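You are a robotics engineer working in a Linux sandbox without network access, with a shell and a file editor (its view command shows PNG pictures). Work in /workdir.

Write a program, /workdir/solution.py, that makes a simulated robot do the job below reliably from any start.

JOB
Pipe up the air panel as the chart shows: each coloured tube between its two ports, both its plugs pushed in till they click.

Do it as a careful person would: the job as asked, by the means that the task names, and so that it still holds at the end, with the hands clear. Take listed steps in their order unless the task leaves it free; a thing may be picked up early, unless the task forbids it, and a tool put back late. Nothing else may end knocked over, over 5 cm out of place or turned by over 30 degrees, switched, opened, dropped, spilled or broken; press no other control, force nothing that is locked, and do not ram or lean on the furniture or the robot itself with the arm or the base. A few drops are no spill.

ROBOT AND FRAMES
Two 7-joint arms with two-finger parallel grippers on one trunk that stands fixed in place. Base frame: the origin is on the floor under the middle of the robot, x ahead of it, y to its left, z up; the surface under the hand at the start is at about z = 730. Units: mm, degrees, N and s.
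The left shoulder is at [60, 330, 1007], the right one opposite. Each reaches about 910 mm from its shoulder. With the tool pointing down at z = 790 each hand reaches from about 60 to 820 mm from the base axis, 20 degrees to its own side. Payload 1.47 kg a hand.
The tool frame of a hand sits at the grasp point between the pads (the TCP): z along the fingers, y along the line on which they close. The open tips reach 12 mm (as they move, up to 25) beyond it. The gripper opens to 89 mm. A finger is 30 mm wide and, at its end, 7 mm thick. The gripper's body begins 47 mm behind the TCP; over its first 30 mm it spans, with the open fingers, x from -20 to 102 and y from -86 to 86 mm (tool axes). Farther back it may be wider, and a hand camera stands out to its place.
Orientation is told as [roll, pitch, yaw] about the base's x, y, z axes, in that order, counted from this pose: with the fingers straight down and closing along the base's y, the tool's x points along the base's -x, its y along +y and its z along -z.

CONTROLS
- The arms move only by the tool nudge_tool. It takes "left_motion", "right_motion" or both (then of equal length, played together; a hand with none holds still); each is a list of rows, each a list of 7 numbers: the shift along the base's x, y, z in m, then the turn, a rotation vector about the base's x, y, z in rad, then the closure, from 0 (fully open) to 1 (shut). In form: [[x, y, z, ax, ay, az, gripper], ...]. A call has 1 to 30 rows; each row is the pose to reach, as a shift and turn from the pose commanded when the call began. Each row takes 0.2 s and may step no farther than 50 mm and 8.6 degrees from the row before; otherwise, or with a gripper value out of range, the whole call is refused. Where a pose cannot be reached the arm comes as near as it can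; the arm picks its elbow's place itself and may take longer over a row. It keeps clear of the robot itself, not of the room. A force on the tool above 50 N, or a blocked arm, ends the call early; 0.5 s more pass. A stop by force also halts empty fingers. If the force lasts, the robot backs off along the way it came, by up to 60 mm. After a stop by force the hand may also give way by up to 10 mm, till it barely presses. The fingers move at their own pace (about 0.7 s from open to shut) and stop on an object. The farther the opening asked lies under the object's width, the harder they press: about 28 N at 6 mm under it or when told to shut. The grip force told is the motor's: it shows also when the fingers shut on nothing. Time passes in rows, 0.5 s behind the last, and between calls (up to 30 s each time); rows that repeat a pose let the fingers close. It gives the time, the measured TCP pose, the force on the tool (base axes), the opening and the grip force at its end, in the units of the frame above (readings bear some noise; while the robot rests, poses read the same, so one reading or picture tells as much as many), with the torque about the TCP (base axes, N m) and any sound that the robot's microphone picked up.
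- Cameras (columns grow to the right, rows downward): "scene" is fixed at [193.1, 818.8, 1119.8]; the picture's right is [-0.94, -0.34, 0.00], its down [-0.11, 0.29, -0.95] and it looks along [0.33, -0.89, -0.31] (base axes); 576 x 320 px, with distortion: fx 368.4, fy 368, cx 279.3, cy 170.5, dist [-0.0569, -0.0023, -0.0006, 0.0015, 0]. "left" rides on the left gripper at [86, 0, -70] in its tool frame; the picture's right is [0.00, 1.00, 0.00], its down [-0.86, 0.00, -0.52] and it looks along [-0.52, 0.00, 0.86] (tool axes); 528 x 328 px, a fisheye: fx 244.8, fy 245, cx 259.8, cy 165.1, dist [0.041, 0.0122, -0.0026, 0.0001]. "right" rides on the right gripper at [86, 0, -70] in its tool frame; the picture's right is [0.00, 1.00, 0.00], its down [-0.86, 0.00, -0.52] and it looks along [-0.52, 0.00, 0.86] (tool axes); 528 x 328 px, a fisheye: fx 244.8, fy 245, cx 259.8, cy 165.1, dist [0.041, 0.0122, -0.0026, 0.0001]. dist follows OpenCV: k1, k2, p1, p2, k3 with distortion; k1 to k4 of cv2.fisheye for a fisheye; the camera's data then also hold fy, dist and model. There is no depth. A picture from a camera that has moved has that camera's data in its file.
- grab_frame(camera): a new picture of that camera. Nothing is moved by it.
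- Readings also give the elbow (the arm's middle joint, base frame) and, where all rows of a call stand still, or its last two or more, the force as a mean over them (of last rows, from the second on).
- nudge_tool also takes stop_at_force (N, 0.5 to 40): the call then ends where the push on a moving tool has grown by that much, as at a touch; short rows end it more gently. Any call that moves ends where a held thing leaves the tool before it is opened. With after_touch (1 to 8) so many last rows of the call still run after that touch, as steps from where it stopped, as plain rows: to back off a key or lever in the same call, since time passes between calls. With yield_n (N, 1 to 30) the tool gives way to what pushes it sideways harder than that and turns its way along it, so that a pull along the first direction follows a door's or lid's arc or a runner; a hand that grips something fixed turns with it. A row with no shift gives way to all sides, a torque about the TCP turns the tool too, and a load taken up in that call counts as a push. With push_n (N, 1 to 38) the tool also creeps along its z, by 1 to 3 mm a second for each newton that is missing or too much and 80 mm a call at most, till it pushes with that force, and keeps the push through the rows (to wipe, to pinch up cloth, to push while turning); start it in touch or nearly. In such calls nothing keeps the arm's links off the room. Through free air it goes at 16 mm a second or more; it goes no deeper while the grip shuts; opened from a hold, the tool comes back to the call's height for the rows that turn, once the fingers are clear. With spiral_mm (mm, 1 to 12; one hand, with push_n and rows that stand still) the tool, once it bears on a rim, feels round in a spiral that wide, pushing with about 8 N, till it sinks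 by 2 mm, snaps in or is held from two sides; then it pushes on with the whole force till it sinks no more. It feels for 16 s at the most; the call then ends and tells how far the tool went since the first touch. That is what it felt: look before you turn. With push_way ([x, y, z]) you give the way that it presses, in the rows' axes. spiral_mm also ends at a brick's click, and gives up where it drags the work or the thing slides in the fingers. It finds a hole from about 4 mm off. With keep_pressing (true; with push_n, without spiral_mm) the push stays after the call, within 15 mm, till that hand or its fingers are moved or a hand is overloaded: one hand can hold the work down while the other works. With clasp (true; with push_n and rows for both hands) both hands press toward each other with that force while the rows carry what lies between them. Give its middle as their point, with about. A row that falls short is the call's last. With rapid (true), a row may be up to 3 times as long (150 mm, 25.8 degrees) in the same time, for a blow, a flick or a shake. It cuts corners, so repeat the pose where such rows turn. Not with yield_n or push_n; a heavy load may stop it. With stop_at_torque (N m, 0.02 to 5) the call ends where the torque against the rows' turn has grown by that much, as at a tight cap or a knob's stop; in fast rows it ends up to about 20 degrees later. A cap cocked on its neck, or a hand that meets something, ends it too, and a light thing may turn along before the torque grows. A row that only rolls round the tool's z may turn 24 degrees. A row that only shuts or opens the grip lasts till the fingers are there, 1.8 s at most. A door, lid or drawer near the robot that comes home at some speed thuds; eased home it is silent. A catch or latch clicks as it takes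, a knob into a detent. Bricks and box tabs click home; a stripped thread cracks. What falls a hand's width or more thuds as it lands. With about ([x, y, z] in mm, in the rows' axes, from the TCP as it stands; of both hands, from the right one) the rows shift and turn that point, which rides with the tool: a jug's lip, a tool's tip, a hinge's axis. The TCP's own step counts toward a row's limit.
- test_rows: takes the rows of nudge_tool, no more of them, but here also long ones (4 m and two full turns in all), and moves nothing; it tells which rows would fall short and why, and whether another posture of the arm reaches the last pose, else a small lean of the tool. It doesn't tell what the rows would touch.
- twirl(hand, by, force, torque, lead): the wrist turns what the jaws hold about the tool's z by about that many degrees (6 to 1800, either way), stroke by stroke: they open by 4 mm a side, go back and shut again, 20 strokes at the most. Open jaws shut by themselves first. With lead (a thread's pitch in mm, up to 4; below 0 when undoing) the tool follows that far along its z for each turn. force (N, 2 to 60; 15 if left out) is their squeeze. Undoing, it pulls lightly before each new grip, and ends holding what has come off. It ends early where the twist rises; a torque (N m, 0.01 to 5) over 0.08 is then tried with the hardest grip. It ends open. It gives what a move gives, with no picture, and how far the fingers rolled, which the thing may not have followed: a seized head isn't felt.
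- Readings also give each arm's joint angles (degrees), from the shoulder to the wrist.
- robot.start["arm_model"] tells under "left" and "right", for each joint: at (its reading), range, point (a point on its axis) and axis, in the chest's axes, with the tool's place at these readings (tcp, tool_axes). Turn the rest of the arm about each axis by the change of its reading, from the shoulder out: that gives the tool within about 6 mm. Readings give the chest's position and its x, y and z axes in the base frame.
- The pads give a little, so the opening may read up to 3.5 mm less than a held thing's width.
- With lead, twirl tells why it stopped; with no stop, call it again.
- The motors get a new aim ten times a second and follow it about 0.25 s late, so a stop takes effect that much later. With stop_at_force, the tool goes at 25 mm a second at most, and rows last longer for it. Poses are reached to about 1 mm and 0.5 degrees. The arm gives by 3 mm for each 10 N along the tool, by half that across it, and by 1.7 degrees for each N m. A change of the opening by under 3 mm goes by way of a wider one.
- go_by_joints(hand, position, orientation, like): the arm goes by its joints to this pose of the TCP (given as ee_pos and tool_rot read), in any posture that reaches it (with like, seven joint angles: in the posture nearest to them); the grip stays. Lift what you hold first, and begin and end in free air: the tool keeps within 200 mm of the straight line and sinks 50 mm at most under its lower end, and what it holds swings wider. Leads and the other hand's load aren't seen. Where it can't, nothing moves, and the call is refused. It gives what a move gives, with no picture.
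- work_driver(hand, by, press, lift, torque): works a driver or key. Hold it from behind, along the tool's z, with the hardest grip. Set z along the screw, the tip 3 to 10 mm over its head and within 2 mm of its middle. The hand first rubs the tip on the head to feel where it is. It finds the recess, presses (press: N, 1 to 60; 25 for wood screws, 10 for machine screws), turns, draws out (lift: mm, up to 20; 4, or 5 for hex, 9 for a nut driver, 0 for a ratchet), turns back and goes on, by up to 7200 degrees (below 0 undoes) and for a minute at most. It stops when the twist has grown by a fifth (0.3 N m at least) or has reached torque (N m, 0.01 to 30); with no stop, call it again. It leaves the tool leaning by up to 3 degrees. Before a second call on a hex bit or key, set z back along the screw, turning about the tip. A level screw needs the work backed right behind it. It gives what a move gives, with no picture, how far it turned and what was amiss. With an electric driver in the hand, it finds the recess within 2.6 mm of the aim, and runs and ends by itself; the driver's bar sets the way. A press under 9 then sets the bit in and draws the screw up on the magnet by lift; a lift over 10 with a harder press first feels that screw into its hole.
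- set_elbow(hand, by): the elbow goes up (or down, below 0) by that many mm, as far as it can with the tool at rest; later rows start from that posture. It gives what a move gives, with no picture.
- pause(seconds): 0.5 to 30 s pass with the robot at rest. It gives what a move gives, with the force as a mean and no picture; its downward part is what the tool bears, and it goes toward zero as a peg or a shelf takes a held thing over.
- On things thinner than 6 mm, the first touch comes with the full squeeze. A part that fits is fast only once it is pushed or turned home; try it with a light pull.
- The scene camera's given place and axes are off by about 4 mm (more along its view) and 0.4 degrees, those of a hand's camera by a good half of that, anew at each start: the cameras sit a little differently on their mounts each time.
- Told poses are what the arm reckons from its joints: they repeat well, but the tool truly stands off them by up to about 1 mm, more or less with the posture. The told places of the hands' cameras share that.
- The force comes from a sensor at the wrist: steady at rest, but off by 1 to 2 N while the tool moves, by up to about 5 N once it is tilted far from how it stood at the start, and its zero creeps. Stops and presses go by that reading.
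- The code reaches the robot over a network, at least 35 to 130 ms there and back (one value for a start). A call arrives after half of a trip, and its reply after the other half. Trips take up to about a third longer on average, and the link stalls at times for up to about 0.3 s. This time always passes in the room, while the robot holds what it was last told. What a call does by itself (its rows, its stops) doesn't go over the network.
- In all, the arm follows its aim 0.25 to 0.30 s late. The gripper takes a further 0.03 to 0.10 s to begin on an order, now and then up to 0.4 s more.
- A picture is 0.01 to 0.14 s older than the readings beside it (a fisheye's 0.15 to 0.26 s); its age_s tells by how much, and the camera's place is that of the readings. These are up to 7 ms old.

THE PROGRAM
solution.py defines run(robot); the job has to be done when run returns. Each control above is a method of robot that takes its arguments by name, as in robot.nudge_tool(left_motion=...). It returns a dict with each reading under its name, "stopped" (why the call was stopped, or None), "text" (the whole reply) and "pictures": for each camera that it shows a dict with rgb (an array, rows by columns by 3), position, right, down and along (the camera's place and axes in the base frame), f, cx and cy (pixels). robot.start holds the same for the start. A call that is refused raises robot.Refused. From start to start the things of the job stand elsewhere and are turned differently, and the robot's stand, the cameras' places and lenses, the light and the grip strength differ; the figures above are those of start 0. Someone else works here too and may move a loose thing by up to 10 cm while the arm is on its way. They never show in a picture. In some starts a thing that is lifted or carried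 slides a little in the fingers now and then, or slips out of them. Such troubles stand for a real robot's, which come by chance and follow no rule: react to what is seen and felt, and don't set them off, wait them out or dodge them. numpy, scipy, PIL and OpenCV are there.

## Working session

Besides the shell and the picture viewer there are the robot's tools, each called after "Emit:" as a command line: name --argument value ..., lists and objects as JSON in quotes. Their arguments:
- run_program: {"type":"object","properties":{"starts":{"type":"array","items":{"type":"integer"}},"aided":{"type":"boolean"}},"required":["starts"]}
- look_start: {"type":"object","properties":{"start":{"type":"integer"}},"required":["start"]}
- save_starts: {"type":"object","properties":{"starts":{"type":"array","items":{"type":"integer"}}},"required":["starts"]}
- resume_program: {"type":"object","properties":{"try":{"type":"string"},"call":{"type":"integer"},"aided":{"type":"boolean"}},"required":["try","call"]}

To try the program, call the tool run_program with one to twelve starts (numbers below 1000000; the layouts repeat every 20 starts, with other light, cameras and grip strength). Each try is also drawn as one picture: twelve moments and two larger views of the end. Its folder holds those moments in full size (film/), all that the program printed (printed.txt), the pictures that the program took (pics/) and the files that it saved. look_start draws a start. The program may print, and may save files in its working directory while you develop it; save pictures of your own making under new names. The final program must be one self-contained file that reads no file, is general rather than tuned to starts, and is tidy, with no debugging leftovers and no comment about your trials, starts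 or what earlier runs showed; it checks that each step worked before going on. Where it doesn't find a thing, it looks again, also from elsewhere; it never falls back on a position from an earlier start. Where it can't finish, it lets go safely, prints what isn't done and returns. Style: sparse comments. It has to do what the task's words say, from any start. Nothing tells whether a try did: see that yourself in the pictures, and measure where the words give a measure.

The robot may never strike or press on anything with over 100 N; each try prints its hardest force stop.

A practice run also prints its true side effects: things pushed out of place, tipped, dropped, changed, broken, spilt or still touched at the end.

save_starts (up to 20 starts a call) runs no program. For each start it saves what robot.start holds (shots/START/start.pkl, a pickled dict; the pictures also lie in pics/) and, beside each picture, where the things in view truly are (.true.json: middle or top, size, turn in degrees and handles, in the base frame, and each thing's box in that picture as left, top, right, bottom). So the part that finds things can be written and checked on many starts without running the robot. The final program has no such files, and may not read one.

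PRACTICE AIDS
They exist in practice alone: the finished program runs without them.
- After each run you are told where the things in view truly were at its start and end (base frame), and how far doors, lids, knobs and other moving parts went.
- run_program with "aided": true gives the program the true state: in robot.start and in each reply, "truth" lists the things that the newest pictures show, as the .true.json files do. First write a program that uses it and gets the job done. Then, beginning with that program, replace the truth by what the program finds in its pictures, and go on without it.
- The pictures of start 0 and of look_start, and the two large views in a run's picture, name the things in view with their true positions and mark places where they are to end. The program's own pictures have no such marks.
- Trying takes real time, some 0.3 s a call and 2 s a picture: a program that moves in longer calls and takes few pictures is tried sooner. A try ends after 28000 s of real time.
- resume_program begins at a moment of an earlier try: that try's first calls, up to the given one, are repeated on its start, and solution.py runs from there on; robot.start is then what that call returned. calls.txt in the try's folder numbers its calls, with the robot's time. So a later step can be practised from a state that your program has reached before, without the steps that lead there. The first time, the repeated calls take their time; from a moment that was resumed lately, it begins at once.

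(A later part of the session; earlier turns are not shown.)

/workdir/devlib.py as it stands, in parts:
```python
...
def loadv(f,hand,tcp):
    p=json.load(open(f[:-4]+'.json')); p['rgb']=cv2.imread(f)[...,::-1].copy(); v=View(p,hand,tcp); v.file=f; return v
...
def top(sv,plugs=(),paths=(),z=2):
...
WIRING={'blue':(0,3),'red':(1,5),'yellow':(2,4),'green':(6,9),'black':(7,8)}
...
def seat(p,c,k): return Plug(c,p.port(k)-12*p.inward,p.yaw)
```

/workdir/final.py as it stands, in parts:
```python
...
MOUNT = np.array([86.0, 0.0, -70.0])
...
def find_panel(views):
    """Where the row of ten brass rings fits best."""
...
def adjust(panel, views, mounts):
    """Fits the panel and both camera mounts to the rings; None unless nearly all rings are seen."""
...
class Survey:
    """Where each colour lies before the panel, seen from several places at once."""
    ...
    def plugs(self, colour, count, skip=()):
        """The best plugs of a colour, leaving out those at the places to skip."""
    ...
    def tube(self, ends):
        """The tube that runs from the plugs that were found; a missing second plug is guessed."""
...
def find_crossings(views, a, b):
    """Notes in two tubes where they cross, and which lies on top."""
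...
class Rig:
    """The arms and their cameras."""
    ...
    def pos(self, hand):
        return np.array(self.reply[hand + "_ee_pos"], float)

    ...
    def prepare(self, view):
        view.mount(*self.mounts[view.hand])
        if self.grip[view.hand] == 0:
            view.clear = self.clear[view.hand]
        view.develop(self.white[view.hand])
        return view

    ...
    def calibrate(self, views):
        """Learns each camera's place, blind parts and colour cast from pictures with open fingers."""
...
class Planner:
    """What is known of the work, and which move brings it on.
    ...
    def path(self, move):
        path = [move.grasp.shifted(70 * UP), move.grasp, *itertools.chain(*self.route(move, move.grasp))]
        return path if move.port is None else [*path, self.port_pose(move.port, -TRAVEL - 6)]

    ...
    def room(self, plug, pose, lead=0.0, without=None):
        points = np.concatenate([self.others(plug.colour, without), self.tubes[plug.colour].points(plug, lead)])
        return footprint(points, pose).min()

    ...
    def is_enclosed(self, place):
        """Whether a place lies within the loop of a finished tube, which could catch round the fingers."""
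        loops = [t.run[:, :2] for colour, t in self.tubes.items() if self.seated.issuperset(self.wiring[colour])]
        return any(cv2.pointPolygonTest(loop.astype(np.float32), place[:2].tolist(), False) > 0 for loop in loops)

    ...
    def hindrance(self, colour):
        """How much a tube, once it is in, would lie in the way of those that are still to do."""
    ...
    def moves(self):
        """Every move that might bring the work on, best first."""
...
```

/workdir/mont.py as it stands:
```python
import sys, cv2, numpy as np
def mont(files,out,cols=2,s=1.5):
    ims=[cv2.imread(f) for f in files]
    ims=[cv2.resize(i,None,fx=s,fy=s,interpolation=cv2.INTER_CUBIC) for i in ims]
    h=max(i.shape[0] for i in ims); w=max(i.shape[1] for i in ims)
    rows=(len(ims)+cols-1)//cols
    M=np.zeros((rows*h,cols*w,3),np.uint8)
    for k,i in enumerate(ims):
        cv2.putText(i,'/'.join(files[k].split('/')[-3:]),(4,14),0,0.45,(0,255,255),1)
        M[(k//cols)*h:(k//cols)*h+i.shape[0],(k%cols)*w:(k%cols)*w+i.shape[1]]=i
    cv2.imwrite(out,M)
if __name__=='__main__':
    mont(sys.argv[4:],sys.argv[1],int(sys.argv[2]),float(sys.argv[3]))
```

```bash
cd /workdir && cat src/d_plugs.py; cat state.py
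```

```text
# ---------------------------------------------------------------- plugs and tubes

# A plug along its axis, from its middle: brass stem, coloured body, ferrule and the tube's first bit.
TIP, SHOULDER_AT, BACK, TAIL = 24.0, 12.0, -14.0, -24.0
BODY_RADIUS = 6.5
TUBE_LENGTH = 420.0
STEP = 3.0  # between the points of a tube's run
PARTS = ((TAIL - 8, TAIL, 2.0), (TAIL, BACK, 3.8), (BACK, SHOULDER_AT, BODY_RADIUS), (SHOULDER_AT, TIP, 2.5))


@dataclass(eq=False)
class Plug:
    colour: str
    centre: np.ndarray
    heading: float
    rise: float = 0.0
    score: float = 0.0

    @property
    def axis(self):
        return unit(self.heading) * math.cos(math.radians(self.rise)) + UP * math.sin(math.radians(self.rise))

    def at(self, s):
        return self.centre + s * self.axis


@dataclass
class Tube:
    ends: list
    run: np.ndarray
    crossings: list = field(default_factory=list)  # index along the run, other colour, whether it lies on top

    def run_from(self, plug):
        return self.run if plug is self.ends[0] else self.run[::-1]

    def side(self, plug):
        """1 if the tube's bend makes this its left plug, -1 if its right one."""
        bend = self.run_from(plug)[30:-30]
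        return 1 if np.cross(bend[:-1] - bend[0], bend[1:] - bend[0])[:, 2].sum() > 0 else -1

    def winding(self, plug):
        """By how many degrees the tube turns on its way to a plug."""
        run = self.run_from(plug)[::-2]
        return wrap(np.diff([bearing(way) for way in np.diff(run, axis=0)])).sum()

    def tangle(self, plug):
        """How many crossings hold the tube when it is lifted by a plug."""
        above, count = set(), 0
        for _, colour, on_top in sorted(self.crossings, reverse=plug is not self.ends[0]):
            if on_top:
                above.add(colour)
            count += colour in above
        return count

    def points(self, plug=None, lead=0.0):
        """Points along the tube and round its plugs, but for the bit that is held so far behind a plug."""
        run = self.run
        if plug is not None:
            run = self.run_from(plug)
            run = run[np.abs(STEP * np.arange(len(run)) - lead) > (24 if lead else 12)]
        flanks = [end.at(s) + side * unit(end.heading + 90) for end in self.ends if lead or end is not plug
                  for s in np.arange(TAIL, TIP + 1, 4) for side in (-4.5, 4.5)]
        return np.concatenate([run, flanks])


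class Patch:
    """The pixels of one view round a plug, to be compared with a drawing of it."""

    def __init__(self, view, colour, centre, radius=40.0):
        self.pos, self.colour = view.pos, colour
        self.pixel = np.linalg.norm(centre - view.pos) / view.focal[0]
        u, v = view.project(centre)
        rows, cols = np.indices(view.clear.shape)
        near = (np.hypot(cols - u, rows - v) < radius / self.pixel) & (view.clear > 0.5)
        if self.pixel < 0.9:
            near &= (rows + cols) % 2 == 0
        self.rays = view.ray(np.stack([cols[near], rows[near]], -1))
        self.paint, self.brass = view.maps[colour][near], view.brass[near]
        others = np.max([view.maps[c][near] for c in CHROMA if c not in (colour, "yellow")], 0)
        self.weight = 1 - 0.8 * others

    def draw(self, plug):
        """How much of each pixel the tube, ferrule, body and stem cover."""
        axis, offset = plug.axis, self.pos - plug.centre
        cos = self.rays @ axis
        sin = np.sqrt(np.maximum(1 - cos * cos, 1e-3))
        side = np.abs(self.rays @ np.cross(axis, offset)) / sin
        along = (offset @ axis - cos * (self.rays @ offset)) / (sin * sin)
        soft = 2.2 * self.pixel
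        covers = []
        for start, end, radius in PARTS:
            cap = np.sqrt(np.maximum(radius ** 2 - side ** 2, 0)) * np.abs(cos) / sin
            inside = (np.minimum(along - start, end - along) + cap) * sin
            covers.append(np.clip((radius - side) / soft + 0.5, 0, 1) * np.clip(inside / soft + 0.5, 0, 1))
        free = 1.0
        for k in range(4) if offset @ axis < 0 else range(3, -1, -1):
            covers[k], free = covers[k] * free, free * (1 - covers[k])
        return covers

    def misfit(self, plug):
        tube, _, body, stem = self.draw(plug)
        if self.colour == "yellow":
            return (self.paint - body - 0.7 * (tube + stem)) * self.weight
        return np.r_[(self.paint - body - 0.7 * tube) * self.weight, 1.5 * (self.brass - 0.8 * stem) * self.weight]

    def evidence(self, plug):
        """Sums for the share of the body and the stem that show, and of paint beside the plug."""
        _, ferrule, body, stem = self.draw(plug)
        return np.array([[part @ (seen * self.weight), part @ self.weight] for part, seen in
                         ((body ** 2, self.paint), (stem ** 2, self.brass), (ferrule ** 2, self.paint))])


def fit_plug(views, colour, centre, table, headings=range(0, 360, 20)):
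    """The pose of a plug near a place that best explains the pictures, with a score up to 1."""
    patches = [p for p in (Patch(v, colour, centre) for v in views) if len(p.rays) > 150]
    patches = sorted(patches, key=lambda p: p.pixel)[:4]
    if not patches:
        return None
    lying = table + BODY_RADIUS

    def misfit(p, hold=1.0):
        plug = Plug(colour, p[:3], p[3], p[4])
        sunk = max(lying + 10 * abs(math.sin(math.radians(p[4]))) - p[2], 0)
        priors = [hold * 0.05 * (p[2] - lying), hold * 0.04 * p[4], sunk]
        return np.concatenate([patch.misfit(plug) for patch in patches] + [priors])

    def refine(p, hold=1.0):
        return least_squares(lambda d: misfit(p + d - 100, hold), np.full(5, 100.0), diff_step=2e-3,
                             x_scale=[1, 1, 1, 4, 4], max_nfev=12, xtol=1e-4, ftol=1e-3)

    starts = sorted((np.array([*(centre + unit(h)), h, 0.0]) for h in headings), key=lambda p: np.sum(misfit(p) ** 2))
    starts = starts[:1] + [p for p in starts if abs(wrap(p[3] - starts[0][3])) > 90][:1]
    start, fit = min(((p, refine(p)) for p in starts), key=lambda pair: pair[1].cost)
    pose = start + fit.x - 100
    if pose[2] < lying + 2.5 and abs(pose[4]) < 7:
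        pose = pose + refine(pose, 200).x - 100
    plug = Plug(colour, pose[:3], wrap(pose[3]), pose[4])
    sums = sum(patch.evidence(plug) for patch in patches)
    body, stem, ferrule = sums[:, 0] / (sums[:, 1] + 1)
    plug.score = body * (0.5 + 0.5 * ramp(stem, 0.1, 0.45)) * (1 - 0.5 * ramp(ferrule, 0.5, 0.9))
    return plug


class Survey:
    """Where each colour lies before the panel, seen from several places at once."""

    CELL = 2.0

    def __init__(self, views, panel, low, high):
        self.views, self.panel, self.low = views, panel, np.array(low, float)
        x, y = np.mgrid[low[0]:high[0]:self.CELL, low[1]:high[1]:self.CELL]
        self.grid = np.stack([x, y, np.full_like(x, panel.table)], -1)
        self.line, self.line_z, self.blob, self.blob_z = np.zeros((4, len(COLOURS), *x.shape), np.float32)
        disc = cv2.getStructuringElement(cv2.MORPH_ELLIPSE, (7, 7)).astype(np.float32)
        logs = [np.log(np.dstack([v.maps[c] for c in COLOURS]) + 0.06) for v in views]
        gap, offset = panel.gap(self.grid), panel.offset(self.grid)
        beside = (offset > PORT_OFFSETS[0] + 60) | (offset < PORT_OFFSETS[-1] - 70)
        self.beyond, before = gap > TABLE_DEPTH, (gap > 15) | beside
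        for height in np.arange(3.0, 66.0, 3.5):
            points = self.grid + height * UP
            total, weights = 0.0, 0.0
            for view, log in zip(views, logs):
                pixels = view.project(points).astype(np.float32)
                weight = cv2.remap(view.clear, pixels, None, cv2.INTER_LINEAR)
                weight *= np.minimum(330 ** 2 / np.sum((points - view.pos) ** 2, -1), 1) ** 1.5
                total = total + weight[..., None] * cv2.remap(log, pixels, None, cv2.INTER_LINEAR)
                weights = weights + weight
            seen = np.exp((total + 0.03 * math.log(0.06)) / (weights[..., None] + 0.03)) - 0.06
            seen *= before[..., None] * (1 - 0.002 * height)
            seen[self.beyond, -1] = 0
            for k in range(len(COLOURS)):
                layer = seen[..., k].astype(np.float32)
                for best, z, value in ((self.line, self.line_z, layer),
                                       (self.blob, self.blob_z, cv2.filter2D(layer, -1, disc / disc.sum()))):
                    z[k][value > best[k]] = height
                    np.maximum(best[k], value, out=best[k])

    def plugs(self, colour, count, skip=()):
        """The best plugs of a colour, leaving out those at the places to skip."""
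        k = COLOURS.index(colour)
        blob = self.blob[k].copy()
        for place in skip:
            blob[np.linalg.norm((self.grid - place)[..., :2], axis=-1) < 20] = 0
        found = []
        for _ in range(count + 4):
            at = np.unravel_index(blob.argmax(), blob.shape)
            if blob[at] < 0.25 or sum(p.score > 0.7 for p in found) >= count:
                break
            near = np.linalg.norm(self.grid - self.grid[at], axis=-1) < 14
            near &= (blob > 0.75 * blob[at]) & (np.abs(self.blob_z[k] - self.blob_z[k][at]) < 8)
            centre = self.grid[near].mean(0) + max(self.blob_z[k][near].mean(), BODY_RADIUS) * UP
            plug = fit_plug(self.views, colour, centre, self.panel.table)
            blob[np.linalg.norm(self.grid - self.grid[at], axis=-1) < 12] = 0
            if plug is None or plug.score < 0.4:
                continue
            for s in (-10, 0, 10):
                blob[np.linalg.norm((self.grid - plug.at(s))[..., :2], axis=-1) < 9] = 0
            if all(np.linalg.norm(plug.centre - place) > 11 for place in [*skip, *(p.centre for p in found)]):
                found.append(plug)
        return sorted(found, key=lambda p: -p.score)[:count]

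    def follow(self, plug, length, worth):
        """The smooth line of a given length from a plug's tail that gathers the most worth, and how much."""
        bends = np.radians([0, 2, -2, 5, -5, 9, -9, 14, -14, 21, -21, 30, -30])
        paths = np.array([[complex(*plug.at(TAIL)[:2])]])
        heading, score = np.radians([plug.heading + 180]), np.zeros(1)
        for _ in range(round(length / (2 * STEP))):
            heading = (heading[:, None] + bends).ravel()
            parent = np.arange(len(heading)) // len(bends)
            ahead = paths[parent, -1:] + np.outer(np.exp(1j * heading), [STEP, 2 * STEP])
            score = (score[:, None] - 3.5 * bends ** 2).ravel() + self.read(worth, ahead).mean(1)
            order = np.argsort(-score)
            kinds = np.round(ahead[order, 1] / 1.5) + 1e4 * np.round(heading[order] / 0.1)
            keep = order[np.sort(np.unique(kinds, return_index=True)[1])[:300]]
            paths, heading, score = np.hstack([paths[parent[keep]], ahead[keep]]), heading[keep], score[keep]
        height = ndimage.median_filter(self.read(self.line_z[COLOURS.index(plug.colour)], paths[0]), 15)
        return np.stack([paths[0].real, paths[0].imag, self.panel.table + height], -1), score[0]

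    def read(self, layer, places):
        cells = (places - complex(*self.low)) / self.CELL
        return ndimage.map_coordinates(layer, [cells.real, cells.imag], order=1)

    def tube(self, ends):
        """The tube that runs from the plugs that were found; a missing second plug is guessed."""
        line = self.line[COLOURS.index(ends[0].colour)]
        worth = np.maximum(ramp(line - 0.7 * ndimage.median_filter(line, 9), 0.05, 0.6), 0.25 * self.beyond)
        if len(ends) == 1:
            run = self.follow(ends[0], TUBE_LENGTH, worth)[0]
            heading = bearing(run[-1] - run[-5])
            return Tube([*ends, Plug(ends[0].colour, run[-1] - TAIL * unit(heading), heading)], run)
        rated = []
        for a, b in (ends, ends[::-1]):
            first, score = self.follow(a, TUBE_LENGTH / 2, worth)
            taken = cKDTree(first[:-8, :2]).query(self.grid[..., :2], distance_upper_bound=5)[0] < 5
            second, more = self.follow(b, TUBE_LENGTH / 2, worth * (1 - 0.7 * taken))
            rated.append((score + more, Tube([a, b], np.concatenate([first, second[-2::-1]]))))
        return max(rated, key=lambda pair: pair[0])[1]


def strip_along(run, i):
    """Places 1 mm apart on and beside 60 mm of a tube."""
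    steps = np.clip(i + np.arange(-30, 31) / STEP, 0, len(run) - 1)
    line = np.stack([np.interp(steps, np.arange(len(run)), column) for column in run.T], -1)
    line[:, 2] = np.median(line[:, 2])
    across = np.cross(np.gradient(line, axis=0), UP)
    across /= np.linalg.norm(across, axis=1, keepdims=True) + 1e-6
    return line[:, None] + across[:, None] * np.arange(-9, 10)[:, None]


def lies_on_top(views, strips):
    """Whether the first of two crossing tubes is the one whose colour runs on unbroken."""
    vote = 0.0
    for view in views:
        if min(view.sample(view.clear, strip).mean() for strip in strips) < 0.97:
            continue
        seen = np.array([view.sample(view.rgb, strip) for strip in strips], float)
        seen = (seen - np.median(seen, (0, 1, 2)))[:, :, 5:-5]
        strongest = np.linalg.norm(seen, axis=-1).argmax(-1)[..., None, None]
        inks = np.median(np.take_along_axis(seen, strongest, 2), (1, 2))
        first, second = ((one[20:-20] @ unmix).max(1).min() for one, unmix in zip(seen, np.linalg.pinv(inks).T))
        vote += (first - second) / np.linalg.norm(view.pos - strips[0][30, 9]) ** 4
    return vote > 0


def find_crossings(views, a, b):
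    """Notes in two tubes where they cross, and which lies on top."""
    p, q = (tube.run[:, 0] + 1j * tube.run[:, 1] for tube in (a, b))
    r, s, apart = np.diff(p)[:, None], np.diff(q), q[:-1] - p[:-1, None]
    shares = np.array([(apart.conj() * way).imag for way in (s, r)]) / ((r.conj() * s).imag + 1e-9)
    for i, j in zip(*np.nonzero(((shares >= 0) & (shares < 1)).all(0))):
        upper = lies_on_top(views, [strip_along(a.run, i), strip_along(b.run, j)])
        a.crossings.append((i, b.ends[0].colour, not upper))
        b.crossings.append((j, a.ends[0].colour, upper))


def fit_held(view, held):
    """A held plug's pose from a view set in the hand's own axes; None if its stem is not seen."""
    patch = Patch(view, held.colour, held.centre)
    across = np.abs(patch.rays[:, 1] / -patch.rays[:, 2] * (view.pos - held.centre)[2] + view.pos[1])
    patch.weight = (across < 5.0) * 1.0
    ahead = patch.rays[:, 0] / -patch.rays[:, 2] * (view.pos - held.centre)[2] + view.pos[0] - held.centre[0]
    patch.weight *= ahead < TIP + 14

    def plug_at(p):
        return Plug(held.colour, held.centre + p[:3], held.heading, held.rise + p[3])

    def misfit(p):
        plug = plug_at(p)
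        if held.colour == "black":
            errors = 1.5 * (patch.brass - 0.8 * patch.draw(plug)[3]) * patch.weight
        else:
            errors = patch.misfit(plug)
        return np.r_[errors, p * [0.15, 1.0, 1.5, 0.6]]

    start = min((np.array([s, 0.0, 0.0, 0.0]) for s in range(-16, 11, 2)), key=lambda p: np.sum(misfit(p) ** 2))
    fit = least_squares(lambda d: misfit(start + d - 100), np.full(4, 100.0), diff_step=1e-3, max_nfev=20)
    plug = plug_at(start + fit.x - 100)
    shown, drawn = patch.evidence(plug)[1]
    plug.score = shown / (drawn + 1)
    return plug if plug.score > 0.2 else None
from devlib import *
import base64,zlib
rig,p,S=replay(sys.argv[1])
blob=base64.b64encode(zlib.compress(pickle.dumps((rig.mounts,rig.clear,rig.white,p.origin,p.yaw,S[int(sys.argv[2])][1],WIRING)))).decode()
open('solution.py','a').write('_STATE = %r\n'%blob)
```

```bash
cd /workdir && P=runs/034_start782360/pics; python mont.py v/a.png 2 1.4 $P/297_left.png $P/300_left.png $P/379_left.png $P/382_left.png $P/383_right.png $P/380_right.png; cat devlib.py
```

```text
import json,glob,pickle,sys,time
ns={}
for f in sorted(glob.glob('/workdir/src/[a-y]_*.py')): exec(compile(open(f).read(),f,'exec'),globals())
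np.set_printoptions(precision=2,suppress=True,linewidth=170)
def loadv(f,hand,tcp):
    p=json.load(open(f[:-4]+'.json')); p['rgb']=cv2.imread(f)[...,::-1].copy(); v=View(p,hand,tcp); v.file=f; return v
def truth0(s):
    T={}
    for c in ('scene','left','right'):
        for t in json.load(open(f'/workdir/shots/{s%20}/pics/000_{c}.true.json'))['things']:
            if 'plug' in t['name']: T[(t['name'].split()[0],tuple(t['centre']))]=t['yaw']+90
    return [(k[0],np.array(k[1]),y) for k,y in T.items()]
class Dummy: start={}
def startup7(d):
    meta=pickle.load(open(d+'/views.pkl','rb')); fs=sorted(f for f in glob.glob(d+'/pics/*.png') if 'scene' not in f)
    vs=[loadv(f,m['hand'],m['tcp']) for f,m in zip(fs,meta)]
    rig=Rig(Dummy); rig.calibrate(vs[:10]); p=find_panel(vs[:6]); p,rig.mounts=adjust(p,vs[:10],rig.mounts)
    for v in vs: rig.prepare(v)
    return rig,p,vs
BGR={'red':(0,0,255),'blue':(255,0,0),'green':(0,160,0),'yellow':(0,200,230),'black':(0,0,0)}
def top(sv,plugs=(),paths=(),z=2):
    im=np.full((*sv.line.shape[1:],3),255,np.float32)
    for k,c in enumerate(COLOURS):
        a=.7*ramp(sv.line[k],.15,.7)[...,None]; im=im*(1-a)+a*np.array(BGR[c])
    im=cv2.resize(im.astype(np.uint8),None,fx=z,fy=z,interpolation=cv2.INTER_LINEAR)
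    px=lambda p:(int((p[1]-sv.low[1])/sv.CELL*z+z/2),int((p[0]-sv.low[0])/sv.CELL*z+z/2))
    for P in paths:
        for p in P[::3]: cv2.circle(im,px(p),1,(255,0,255) if p[2]<sv.panel.table+12 else (255,200,0),-1)
    for p in plugs:
        cv2.arrowedLine(im,px(p.at(-24)),px(p.at(34)),(255,0,255),1,tipLength=.15)
    for k in range(10): cv2.circle(im,px(sv.panel.port(k)-3*sv.panel.inward),3,(0,100,200),-1)
    return im[::-1,::-1].copy()
import re,os
WIRING={'blue':(0,3),'red':(1,5),'yellow':(2,4),'green':(6,9),'black':(7,8)}
def replay(d):
    """rig, panel, {survey no: (views, seated)} of a recorded run"""
    d='/workdir/runs/'+d
    R=pickle.load(open(d+'/rec.pkl','rb')); fs=sorted(f for f in glob.glob(d+'/pics/*.png') if 'scene' not in f)
    V={}; last=None; it=iter(fs[2:])
    for i,(n,s) in enumerate(R):
        if s=='refused': continue
        if n=='grab_frame':
            h=list(s['pictures'])[0]
            if h=='scene': continue
            f=next(it); assert h in f
            V[i+1]=(f,h,last[h+'_ee_pos'])
        elif 'left_ee_pos' in s: last=s
    vs=[loadv(*V[k]) for k in sorted(V)[:8]]
    v0=[loadv(f,h,[0,0,0]) for f,h in zip(fs[:2],HANDS)]
    for v in v0: v.tcp=v.pos-MOUNT@v.tool
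    vs=v0+vs
    rig=Rig(Dummy); rig.calibrate(vs); p=find_panel(vs[:6]); p,rig.mounts=adjust(p,vs,rig.mounts)
    S={}
    for m in re.finditer(r'SURVEY (\d+) call (\d+) views (\d+) seated (\[.*?\])',open(d+'/log.txt').read()):
        ks=[k for k in sorted(V) if k<=int(m[2])][-int(m[3]):]
        S[int(m[1])]=([V[k] for k in ks],eval(m[4]))
    return rig,p,S
def survey_of(rig,p,entry):
    vs=[rig.prepare(loadv(*a)) for a in entry[0]]; c=p.origin[:2]
    return Survey(vs,p,c+[-400,-640],c+[10,620])
def seat(p,c,k): return Plug(c,p.port(k)-12*p.inward,p.yaw)
```

View /workdir/v/a.png

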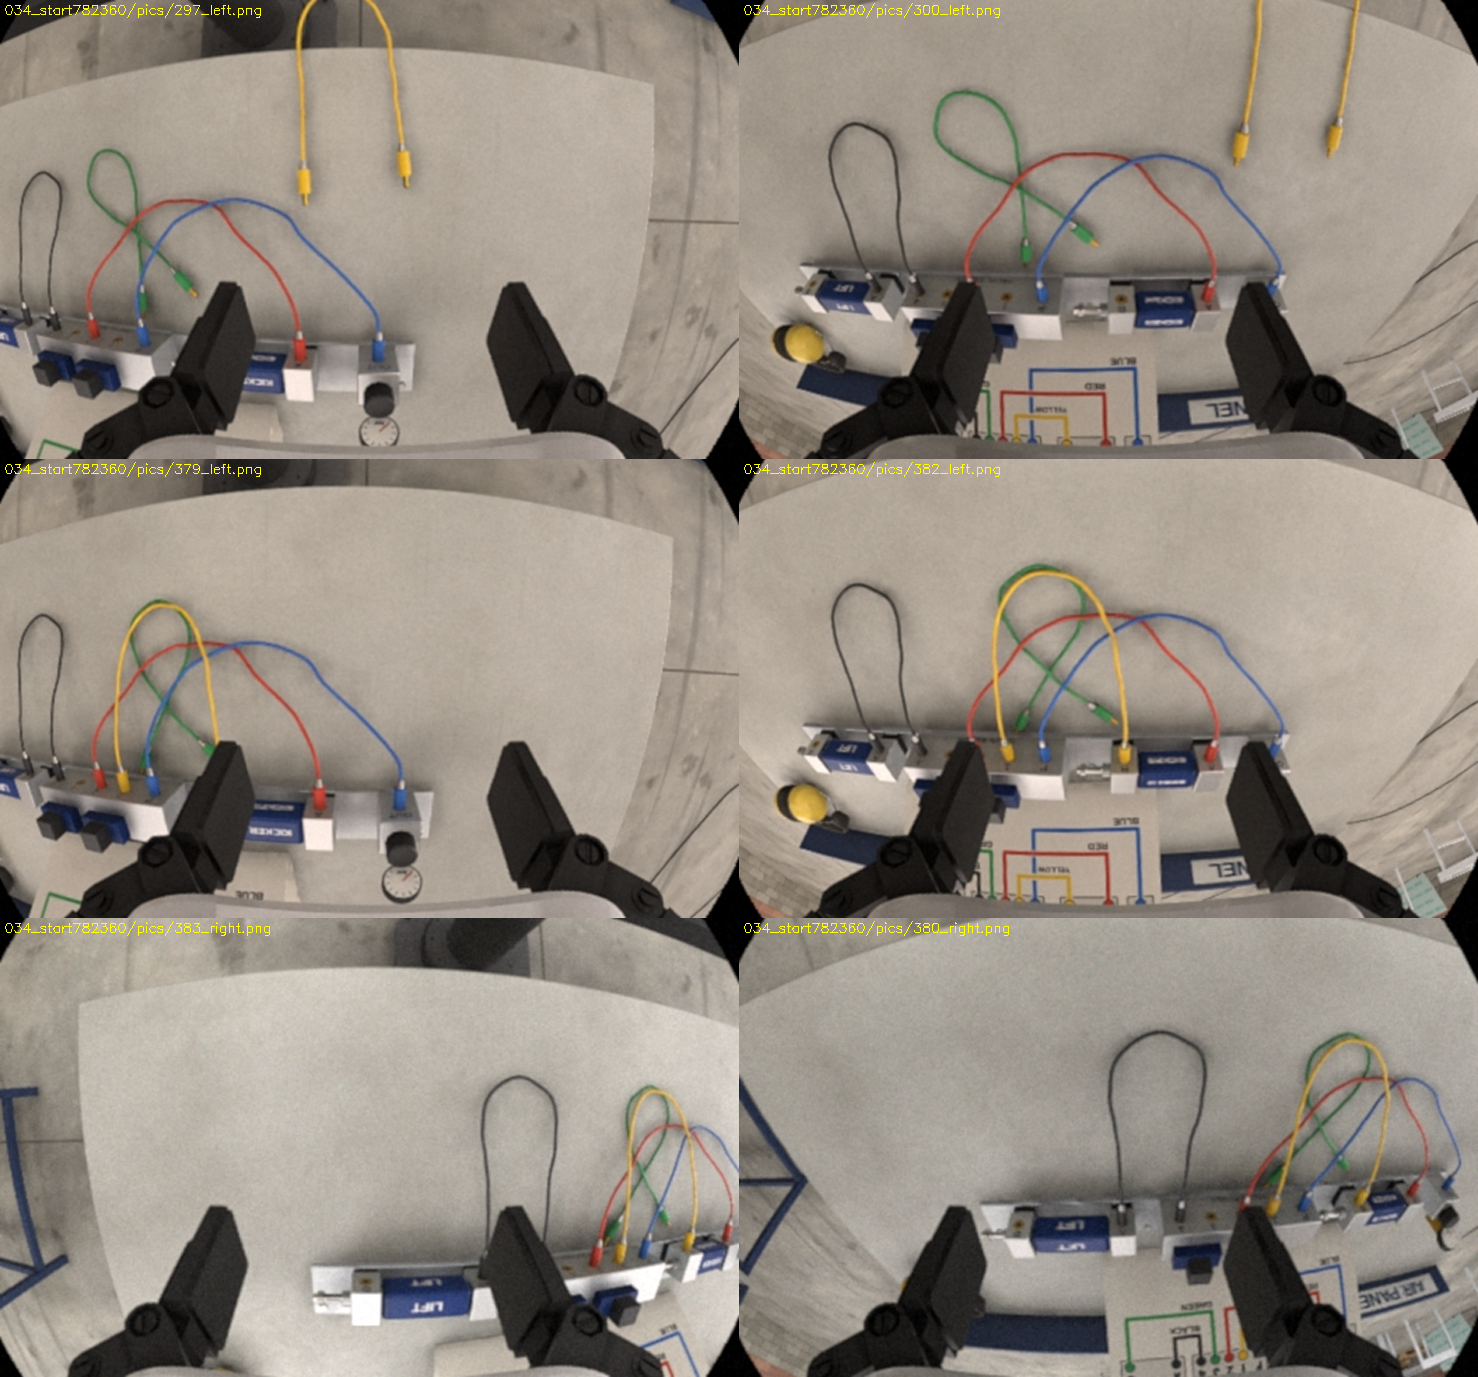

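```bash
cd /workdir && cat > fin.py <<'EOF'
"""replay helper for runs of the final build"""
from devlib import *
def load_final(run):
    d='/workdir/runs/'+run
    fs=sorted((f for f in glob.glob(d+'/pics/*.png') if 'scene' not in f),key=lambda f:int(os.path.basename(f).split('_')[0]))
    def ld(f):
        v=loadv(f,'left' if 'left' in os.path.basename(f) else 'right',[0,0,0]); v.tcp=v.pos-MOUNT@v.tool; return v
    vs=[ld(f) for f in fs[:10]]
    rig=Rig(Dummy); rig.calibrate(vs); p=find_panel(vs[:6]); p,rig.mounts=adjust(p,vs,rig.mounts)
    L=[l.split() for l in open(d+'/calls.txt') if l[0].isdigit()]
    s=''.join({'nudge_tool':'n','grab_frame':'g','test_rows':'t','go_by_joints':'J'}.get(l[3],'?') for l in L)
    S=[]
    for m in list(re.finditer(r'(nggngg)+nJ*',s)):
        a=2+s[:m.start()].count('g'); S.append((m.end(),fs[a:a+m[0].count('g')]))
    return rig,p,S,ld
def stock(rig,p,files,ld,seated):
    plan=Planner(p,WIRING); plan.seated=set(seated); c=p.origin[:2]
    views=[rig.prepare(ld(f)) for f in files]
    sv=Survey(views,p,c+[-400,-640],c+[10,620])
    for colour,ports in WIRING.items():
        ends=[plan.seat(colour,k) for k in ports if k in plan.seated]
        plan.loose[colour]=sv.plugs(colour,2-len(ends),[e.centre for e in ends]); ends+=plan.loose[colour]
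        if ends: plan.tubes[colour]=sv.tube(ends)
    un=[t for c,t in plan.tubes.items() if not plan.seated.issuperset(WIRING[c])]
    for a,b in itertools.combinations(un,2): find_crossings(views,a,b)
    return plan,sv
def fm(x): return '%s %s y%.0f lead %.0f port %s at %s to %s%s'%(x.hand,x.plug.colour,x.grasp.yaw,x.lead,x.port,x.grasp.pos[:2].round(),x.end.pos[:2].round(),' land %s'%x.landing.centre[:2].round() if x.landing else '')
def rated(plan):
    g=globals(); old=g['cheapest']; box={}
    def spy(pairs,count,stride=1):
        r=old(pairs,count,stride)
        if count==60: box['r']=old(pairs,10000)
        return r
    fn=Planner.moves.__globals__; keep=fn['cheapest']; fn['cheapest']=spy
    try: plan.moves()
    finally: fn['cheapest']=keep
    return box['r']
def show(plan,n=3):
    R=rated(plan)
    for c in plan.tubes:
        if plan.seated.issuperset(WIRING[c]): continue
        print(' ',c,'hindrance %.0f'%plan.hindrance(c),[(p.centre[:2].round(),round(p.heading),round(p.score,2)) for p in plan.loose[c]])
        for cost,m in [r for r in R if r[1].plug.colour==c][:n]: print('     %.0f'%cost,fm(m),'room %.1f'%plan.room(m.plug,m.grasp,m.lead),'encl',plan.is_enclosed(m.grasp.pos))
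EOF
cat > t24.py <<'EOF'
from fin import *
rig,p,S,ld=load_final('034_start782360')
print([(c,len(f)) for c,f in S][:16])
st=[[],[7],[7,8],[7,8],[7,8,1],[7,8,1,5],[7,8,1,5,0],[7,8,1,5,0,3],[7,8,1,5,0,3]]
ims=[]
for (c,f),seated in zip(S[1:],st):
    plan,sv=stock(rig,p,f,ld,seated); print('call',c,seated); show(plan,2)
    im=top(sv,[q for v in plan.loose.values() for q in v],[t.run for t in plan.tubes.values()],1.2); cv2.putText(im,str(c),(5,20),0,.6,(0,0,0),2); ims.append(im)
while len(ims)%2: ims.append(ims[0]*0)
cv2.imwrite('v/a.png',np.vstack([np.hstack(ims[i:i+2]) for i in range(0,len(ims),2)]))
EOF
python t24.py
```

```text
[(12, 4), (24, 4), (57, 4), (86, 4), (113, 4), (146, 4), (175, 4), (209, 4), (238, 4), (260, 4), (294, 4), (337, 4), (357, 8), (377, 8), (397, 8), (411, 4)]
call 24 []
  blue hindrance 300 [(array([550., -23.]), -3, np.float64(0.85)), (array([546.,  61.]), -2, np.float64(0.83))]
     842 left blue y-3 lead 0 port 3 at [544. -23.] to [581.  44.] land [545. 329.] room 11.5 encl False
     848 left blue y-3 lead 0 port 3 at [544. -23.] to [581.  44.] land [545. 299.] room 11.5 encl False
  red hindrance 300 [(array([ 556., -288.]), 23, np.float64(0.89)), (array([ 590., -371.]), 23, np.float64(0.87))]
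     338 right red y23 lead 0 port 5 at [ 585. -373.] to [581. -41.] land [465. 194.] room 18.0 encl False
     340 right red y23 lead 0 port 5 at [ 585. -373.] to [581. -41.] land [505. 224.] room 18.0 encl False
  yellow hindrance 1540 [(array([441., 266.]), 7, np.float64(0.92)), (array([430., 354.]), 8, np.float64(0.92))]
     1562 left yellow y7 lead 0 port 4 at [435. 266.] to [581.  -1.] land [505. 164.] room 18.0 encl False
     1564 left yellow y7 lead 0 port 4 at [435. 266.] to [581.  -1.] land [445. 134.] room 18.0 encl False
  green hindrance 360 [(array([590.,  36.]), 22, np.float64(0.78)), (array([560., 121.]), 23, np.float64(0.78))]
     1618 right green y22 lead 0 port 9 at [584.  34.] to [ 581. -321.] land [385. -76.] room 7.1 encl False
     1665 right green y22 lead 0 port 9 at [584.  34.] to [ 581. -321.] land [425. -61.] room 7.1 encl False
  black hindrance 0 [(array([500., -79.]), 34, np.float64(0.86)), (array([ 550., -154.]), 34, np.float64(0.86))]
     31 right black y34 lead 0 port 8 at [ 545. -157.] to [ 581. -191.] land [ 525. -106.] room 18.0 encl False
     32 right black y34 lead 0 port 7 at [495. -82.] to [ 581. -121.] land [ 525. -211.] room 18.0 encl False
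call 57 [7]
  blue hindrance 300 [(array([550., -23.]), -3, np.float64(0.84)), (array([547.,  61.]), -2, np.float64(0.82))]
     842 left blue y-3 lead 0 port 3 at [544. -23.] to [581.  44.] land [545. 329.] room 11.2 encl False
     848 left blue y-3 lead 0 port 3 at [544. -23.] to [581.  44.] land [545. 299.] room 11.2 encl False
  red hindrance 300 [(array([ 556., -288.]), 23, np.float64(0.89)), (array([ 590., -371.]), 23, np.float64(0.87))]
     338 right red y23 lead 0 port 5 at [ 585. -373.] to [581. -41.] land [465. 194.] room 18.0 encl False
     340 right red y23 lead 0 port 5 at [ 585. -373.] to [581. -41.] land [505. 224.] room 18.0 encl False
  yellow hindrance 1600 [(array([442., 267.]), 7, np.float64(0.91)), (array([430., 355.]), 8, np.float64(0.91))]
     1622 left yellow y7 lead 0 port 4 at [436. 266.] to [581.  -1.] land [505. 164.] room 18.0 encl False
     1624 left yellow y7 lead 0 port 4 at [436. 266.] to [581.  -1.] land [445. 134.] room 18.0 encl False
  green hindrance 660 [(array([590.,  36.]), 22, np.float64(0.79)), (array([560., 121.]), 23, np.float64(0.78))]
     1884 left green y23 lead 0 port 6 at [554. 119.] to [581. -81.] land [ 485. -241.] room 18.0 encl False
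     1885 left green y23 lead 0 port 6 at [554. 119.] to [581. -81.] land [ 385. -286.] room 18.0 encl False
  black hindrance -700 [(array([ 527., -109.]), 0, np.float64(0.87))]
     186 right black y66 lead 147 port None at [ 377. -171.] to [ 374. -211.] land [ 545. -211.] room 9.7 encl False
     186 left black y66 lead 147 port None at [ 377. -171.] to [ 374. -211.] land [ 545. -211.] room 9.7 encl False
call 86 [7, 8]
  blue hindrance 300 [(array([547.,  61.]), -3, np.float64(0.83)), (array([550., -23.]), -3, np.float64(0.83))]
     842 left blue y-3 lead 0 port 3 at [544. -22.] to [581.  44.] land [545. 329.] room 11.4 encl False
     848 left blue y-3 lead 0 port 3 at [544. -22.] to [581.  44.] land [545. 299.] room 11.4 encl False
  red hindrance 300 [(array([ 556., -288.]), 23, np.float64(0.89)), (array([ 591., -371.]), 23, np.float64(0.87))]
     338 right red y23 lead 0 port 5 at [ 585. -373.] to [581. -41.] land [465. 194.] room 18.0 encl False
     340 right red y23 lead 0 port 5 at [ 585. -373.] to [581. -41.] land [505. 224.] room 18.0 encl False
  yellow hindrance 1570 [(array([442., 267.]), 7, np.float64(0.91)), (array([430., 355.]), 8, np.float64(0.91))]
     1592 left yellow y7 lead 0 port 4 at [436. 266.] to [581.  -1.] land [505. 164.] room 18.0 encl False
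     1594 left yellow y7 lead 0 port 4 at [436. 266.] to [581.  -1.] land [445. 134.] room 18.0 encl False
  green hindrance 180 [(array([591.,  36.]), 22, np.float64(0.79)), (array([560., 121.]), 22, np.float64(0.78))]
     1404 left green y22 lead 0 port 6 at [555. 119.] to [581. -81.] land [ 425. -271.] room 18.0 encl False
     1406 right green y22 lead 0 port 6 at [555. 119.] to [581. -81.] land [ 445. -271.] room 18.0 encl False
call 113 [7, 8]
  blue hindrance 840 [(array([550., -23.]), -3, np.float64(0.84)), (array([546.,  61.]), -2, np.float64(0.8))]
     1382 left blue y-3 lead 0 port 3 at [544. -22.] to [581.  44.] land [545. 329.] room 11.0 encl False
     1388 left blue y-3 lead 0 port 3 at [544. -22.] to [581.  44.] land [545. 299.] room 11.0 encl False
  red hindrance 300 [(array([522.,  92.]), 2, np.float64(0.88)), (array([529., 209.]), 0, np.float64(0.85))]
     354 left red y0 lead 0 port 1 at [523. 209.] to [581. 244.] land [445. 134.] room 18.0 encl False
     356 left red y0 lead 0 port 1 at [523. 209.] to [581. 244.] land [425. 134.] room 18.0 encl False
  yellow hindrance 2100 [(array([441., 267.]), 7, np.float64(0.91)), (array([429., 354.]), 7, np.float64(0.91))]
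     2123 left yellow y7 lead 0 port 4 at [435. 266.] to [581.  -1.] land [465. 149.] room 18.0 encl False
     2144 left yellow y7 lead 0 port 4 at [435. 266.] to [581.  -1.] land [525. 284.] room 18.0 encl False
  green hindrance 0 [(array([590.,  36.]), 22, np.float64(0.79)), (array([559., 121.]), 23, np.float64(0.79))]
     2166 right green y22 lead 0 port 9 at [584.  34.] to [ 581. -321.] land [385. -76.] room 7.2 encl False
     2214 right green y22 lead 0 port 9 at [584.  34.] to [ 581. -321.] land [425. -61.] room 7.2 encl False
call 146 [7, 8, 1]
  blue hindrance 780 [(array([550., -23.]), -3, np.float64(0.85)), (array([547.,  60.]), -2, np.float64(0.82))]
     1328 left blue y-3 lead 0 port 3 at [544. -23.] to [581.  44.] land [545. 359.] room 11.3 encl False
     1339 left blue y-2 lead 0 port 0 at [541.  60.] to [581. 329.] land [525. 179.] room 11.7 encl False
  red hindrance -700 [(array([457., 133.]), -42, np.float64(0.89))]
     -679 left red y-42 lead 0 port 5 at [453. 137.] to [581. -41.] room 18.0 encl False
     -679 right red y-42 lead 0 port 5 at [453. 137.] to [581. -41.] room 18.0 encl False
  yellow hindrance 2260 [(array([430., 354.]), 7, np.float64(0.92)), (array([441., 267.]), 7, np.float64(0.92))]
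     2412 left yellow y7 lead 0 port 4 at [435. 266.] to [581.  -1.] land [525. 179.] room 18.0 encl False
     2422 left yellow y7 lead 0 port 4 at [435. 266.] to [581.  -1.] land [485. 209.] room 18.0 encl False
  green hindrance 0 [(array([590.,  36.]), 23, np.float64(0.79)), (array([560., 122.]), 20, np.float64(0.77))]
     1208 right green y20 lead 0 port 6 at [554. 120.] to [581. -81.] land [ 525. -316.] room 18.0 encl False
     1211 right green y20 lead 0 port 6 at [554. 120.] to [581. -81.] land [ 505. -331.] room 18.0 encl False
call 175 [7, 8, 1, 5]
  blue hindrance 300 [(array([547.,  61.]), -2, np.float64(0.84)), (array([550., -22.]), -3, np.float64(0.74))]
     866 left blue y-2 lead 0 port 0 at [541.  61.] to [581. 329.] land [405. 149.] room 11.5 encl True
     874 left blue y-2 lead 0 port 0 at [541.  61.] to [581. 329.] land [405. 194.] room 11.5 encl True
  yellow hindrance 1690 [(array([442., 266.]), 9, np.float64(0.91)), (array([430., 354.]), 7, np.float64(0.91))]
     1721 left yellow y9 lead 0 port 4 at [436. 265.] to [581.  -1.] land [405. 149.] room 18.0 encl False
     1728 left yellow y9 lead 0 port 4 at [436. 265.] to [581.  -1.] land [445. 209.] room 18.0 encl False
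  green hindrance 0 [(array([590.,  36.]), 23, np.float64(0.79)), (array([560., 122.]), 21, np.float64(0.79))]
     1209 right green y21 lead 0 port 6 at [554. 120.] to [581. -81.] land [ 525. -316.] room 18.0 encl True
     1212 right green y21 lead 0 port 6 at [554. 120.] to [581. -81.] land [ 505. -331.] room 18.0 encl True
call 209 [7, 8, 1, 5, 0]
  blue hindrance -700 [(array([441., 145.]), -44, np.float64(0.86))]
     -678 left blue y-44 lead 0 port 3 at [436. 149.] to [581.  44.] room 12.1 encl False
     -678 right blue y-44 lead 0 port 3 at [436. 149.] to [581.  44.] room 12.1 encl False
  yellow hindrance 300 [(array([441., 266.]), 9, np.float64(0.91)), (array([430., 357.]), 7, np.float64(0.86))]
     472 left yellow y9 lead 0 port 4 at [436. 265.] to [581.  -1.] land [465. 239.] room 18.0 encl False
     476 left yellow y9 lead 0 port 4 at [436. 265.] to [581.  -1.] land [485. 269.] room 18.0 encl False
  green hindrance 0 [(array([593.,  22.]), 4, np.float64(0.81)), (array([567.,  95.]), 55, np.float64(0.78))]
     14 right green y4 lead 0 port 6 at [587.  21.] to [581. -81.] land [ 525. -316.] room 18.0 encl True
     17 right green y4 lead 0 port 6 at [587.  21.] to [581. -81.] land [ 505. -331.] room 18.0 encl True
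call 238 [7, 8, 1, 5, 0, 3]
  yellow hindrance 180 [(array([448., 250.]), 2, np.float64(0.91)), (array([430., 356.]), 7, np.float64(0.91))]
     208 left yellow y2 lead 0 port 4 at [442. 250.] to [581.  -1.] land [405. 149.] room 12.7 encl False
     224 left yellow y2 lead 0 port 4 at [442. 250.] to [581.  -1.] land [405. 239.] room 12.7 encl False
  green hindrance 0 [(array([593.,  22.]), 4, np.float64(0.75)), (array([567.,  95.]), 55, np.float64(0.7))]
     61 right green y55 lead 0 port 9 at [563.  90.] to [ 581. -321.] land [485. -46.] room 10.2 encl True
     65 right green y55 lead 0 port 9 at [563.  90.] to [ 581. -321.] land [405. -61.] room 10.2 encl True
call 260 [7, 8, 1, 5, 0, 3]
  yellow hindrance 180 [(array([448., 250.]), 2, np.float64(0.92)), (array([430., 356.]), 7, np.float64(0.91))]
     218 left yellow y2 lead 0 port 4 at [442. 250.] to [581.  -1.] land [405. 149.] room 18.0 encl False
     221 left yellow y2 lead 0 port 4 at [442. 250.] to [581.  -1.] land [405. 164.] room 18.0 encl False
  green hindrance 0 [(array([595.,  23.]), -7, np.float64(0.8)), (array([565.,  93.]), 41, np.float64(0.71))]
     109 right green y41 lead 0 port 9 at [560.  90.] to [ 581. -321.] land [485. -46.] room 3.9 encl True
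     112 right green y41 lead 0 port 9 at [560.  90.] to [ 581. -321.] land [405. -61.] room 3.9 encl True
```

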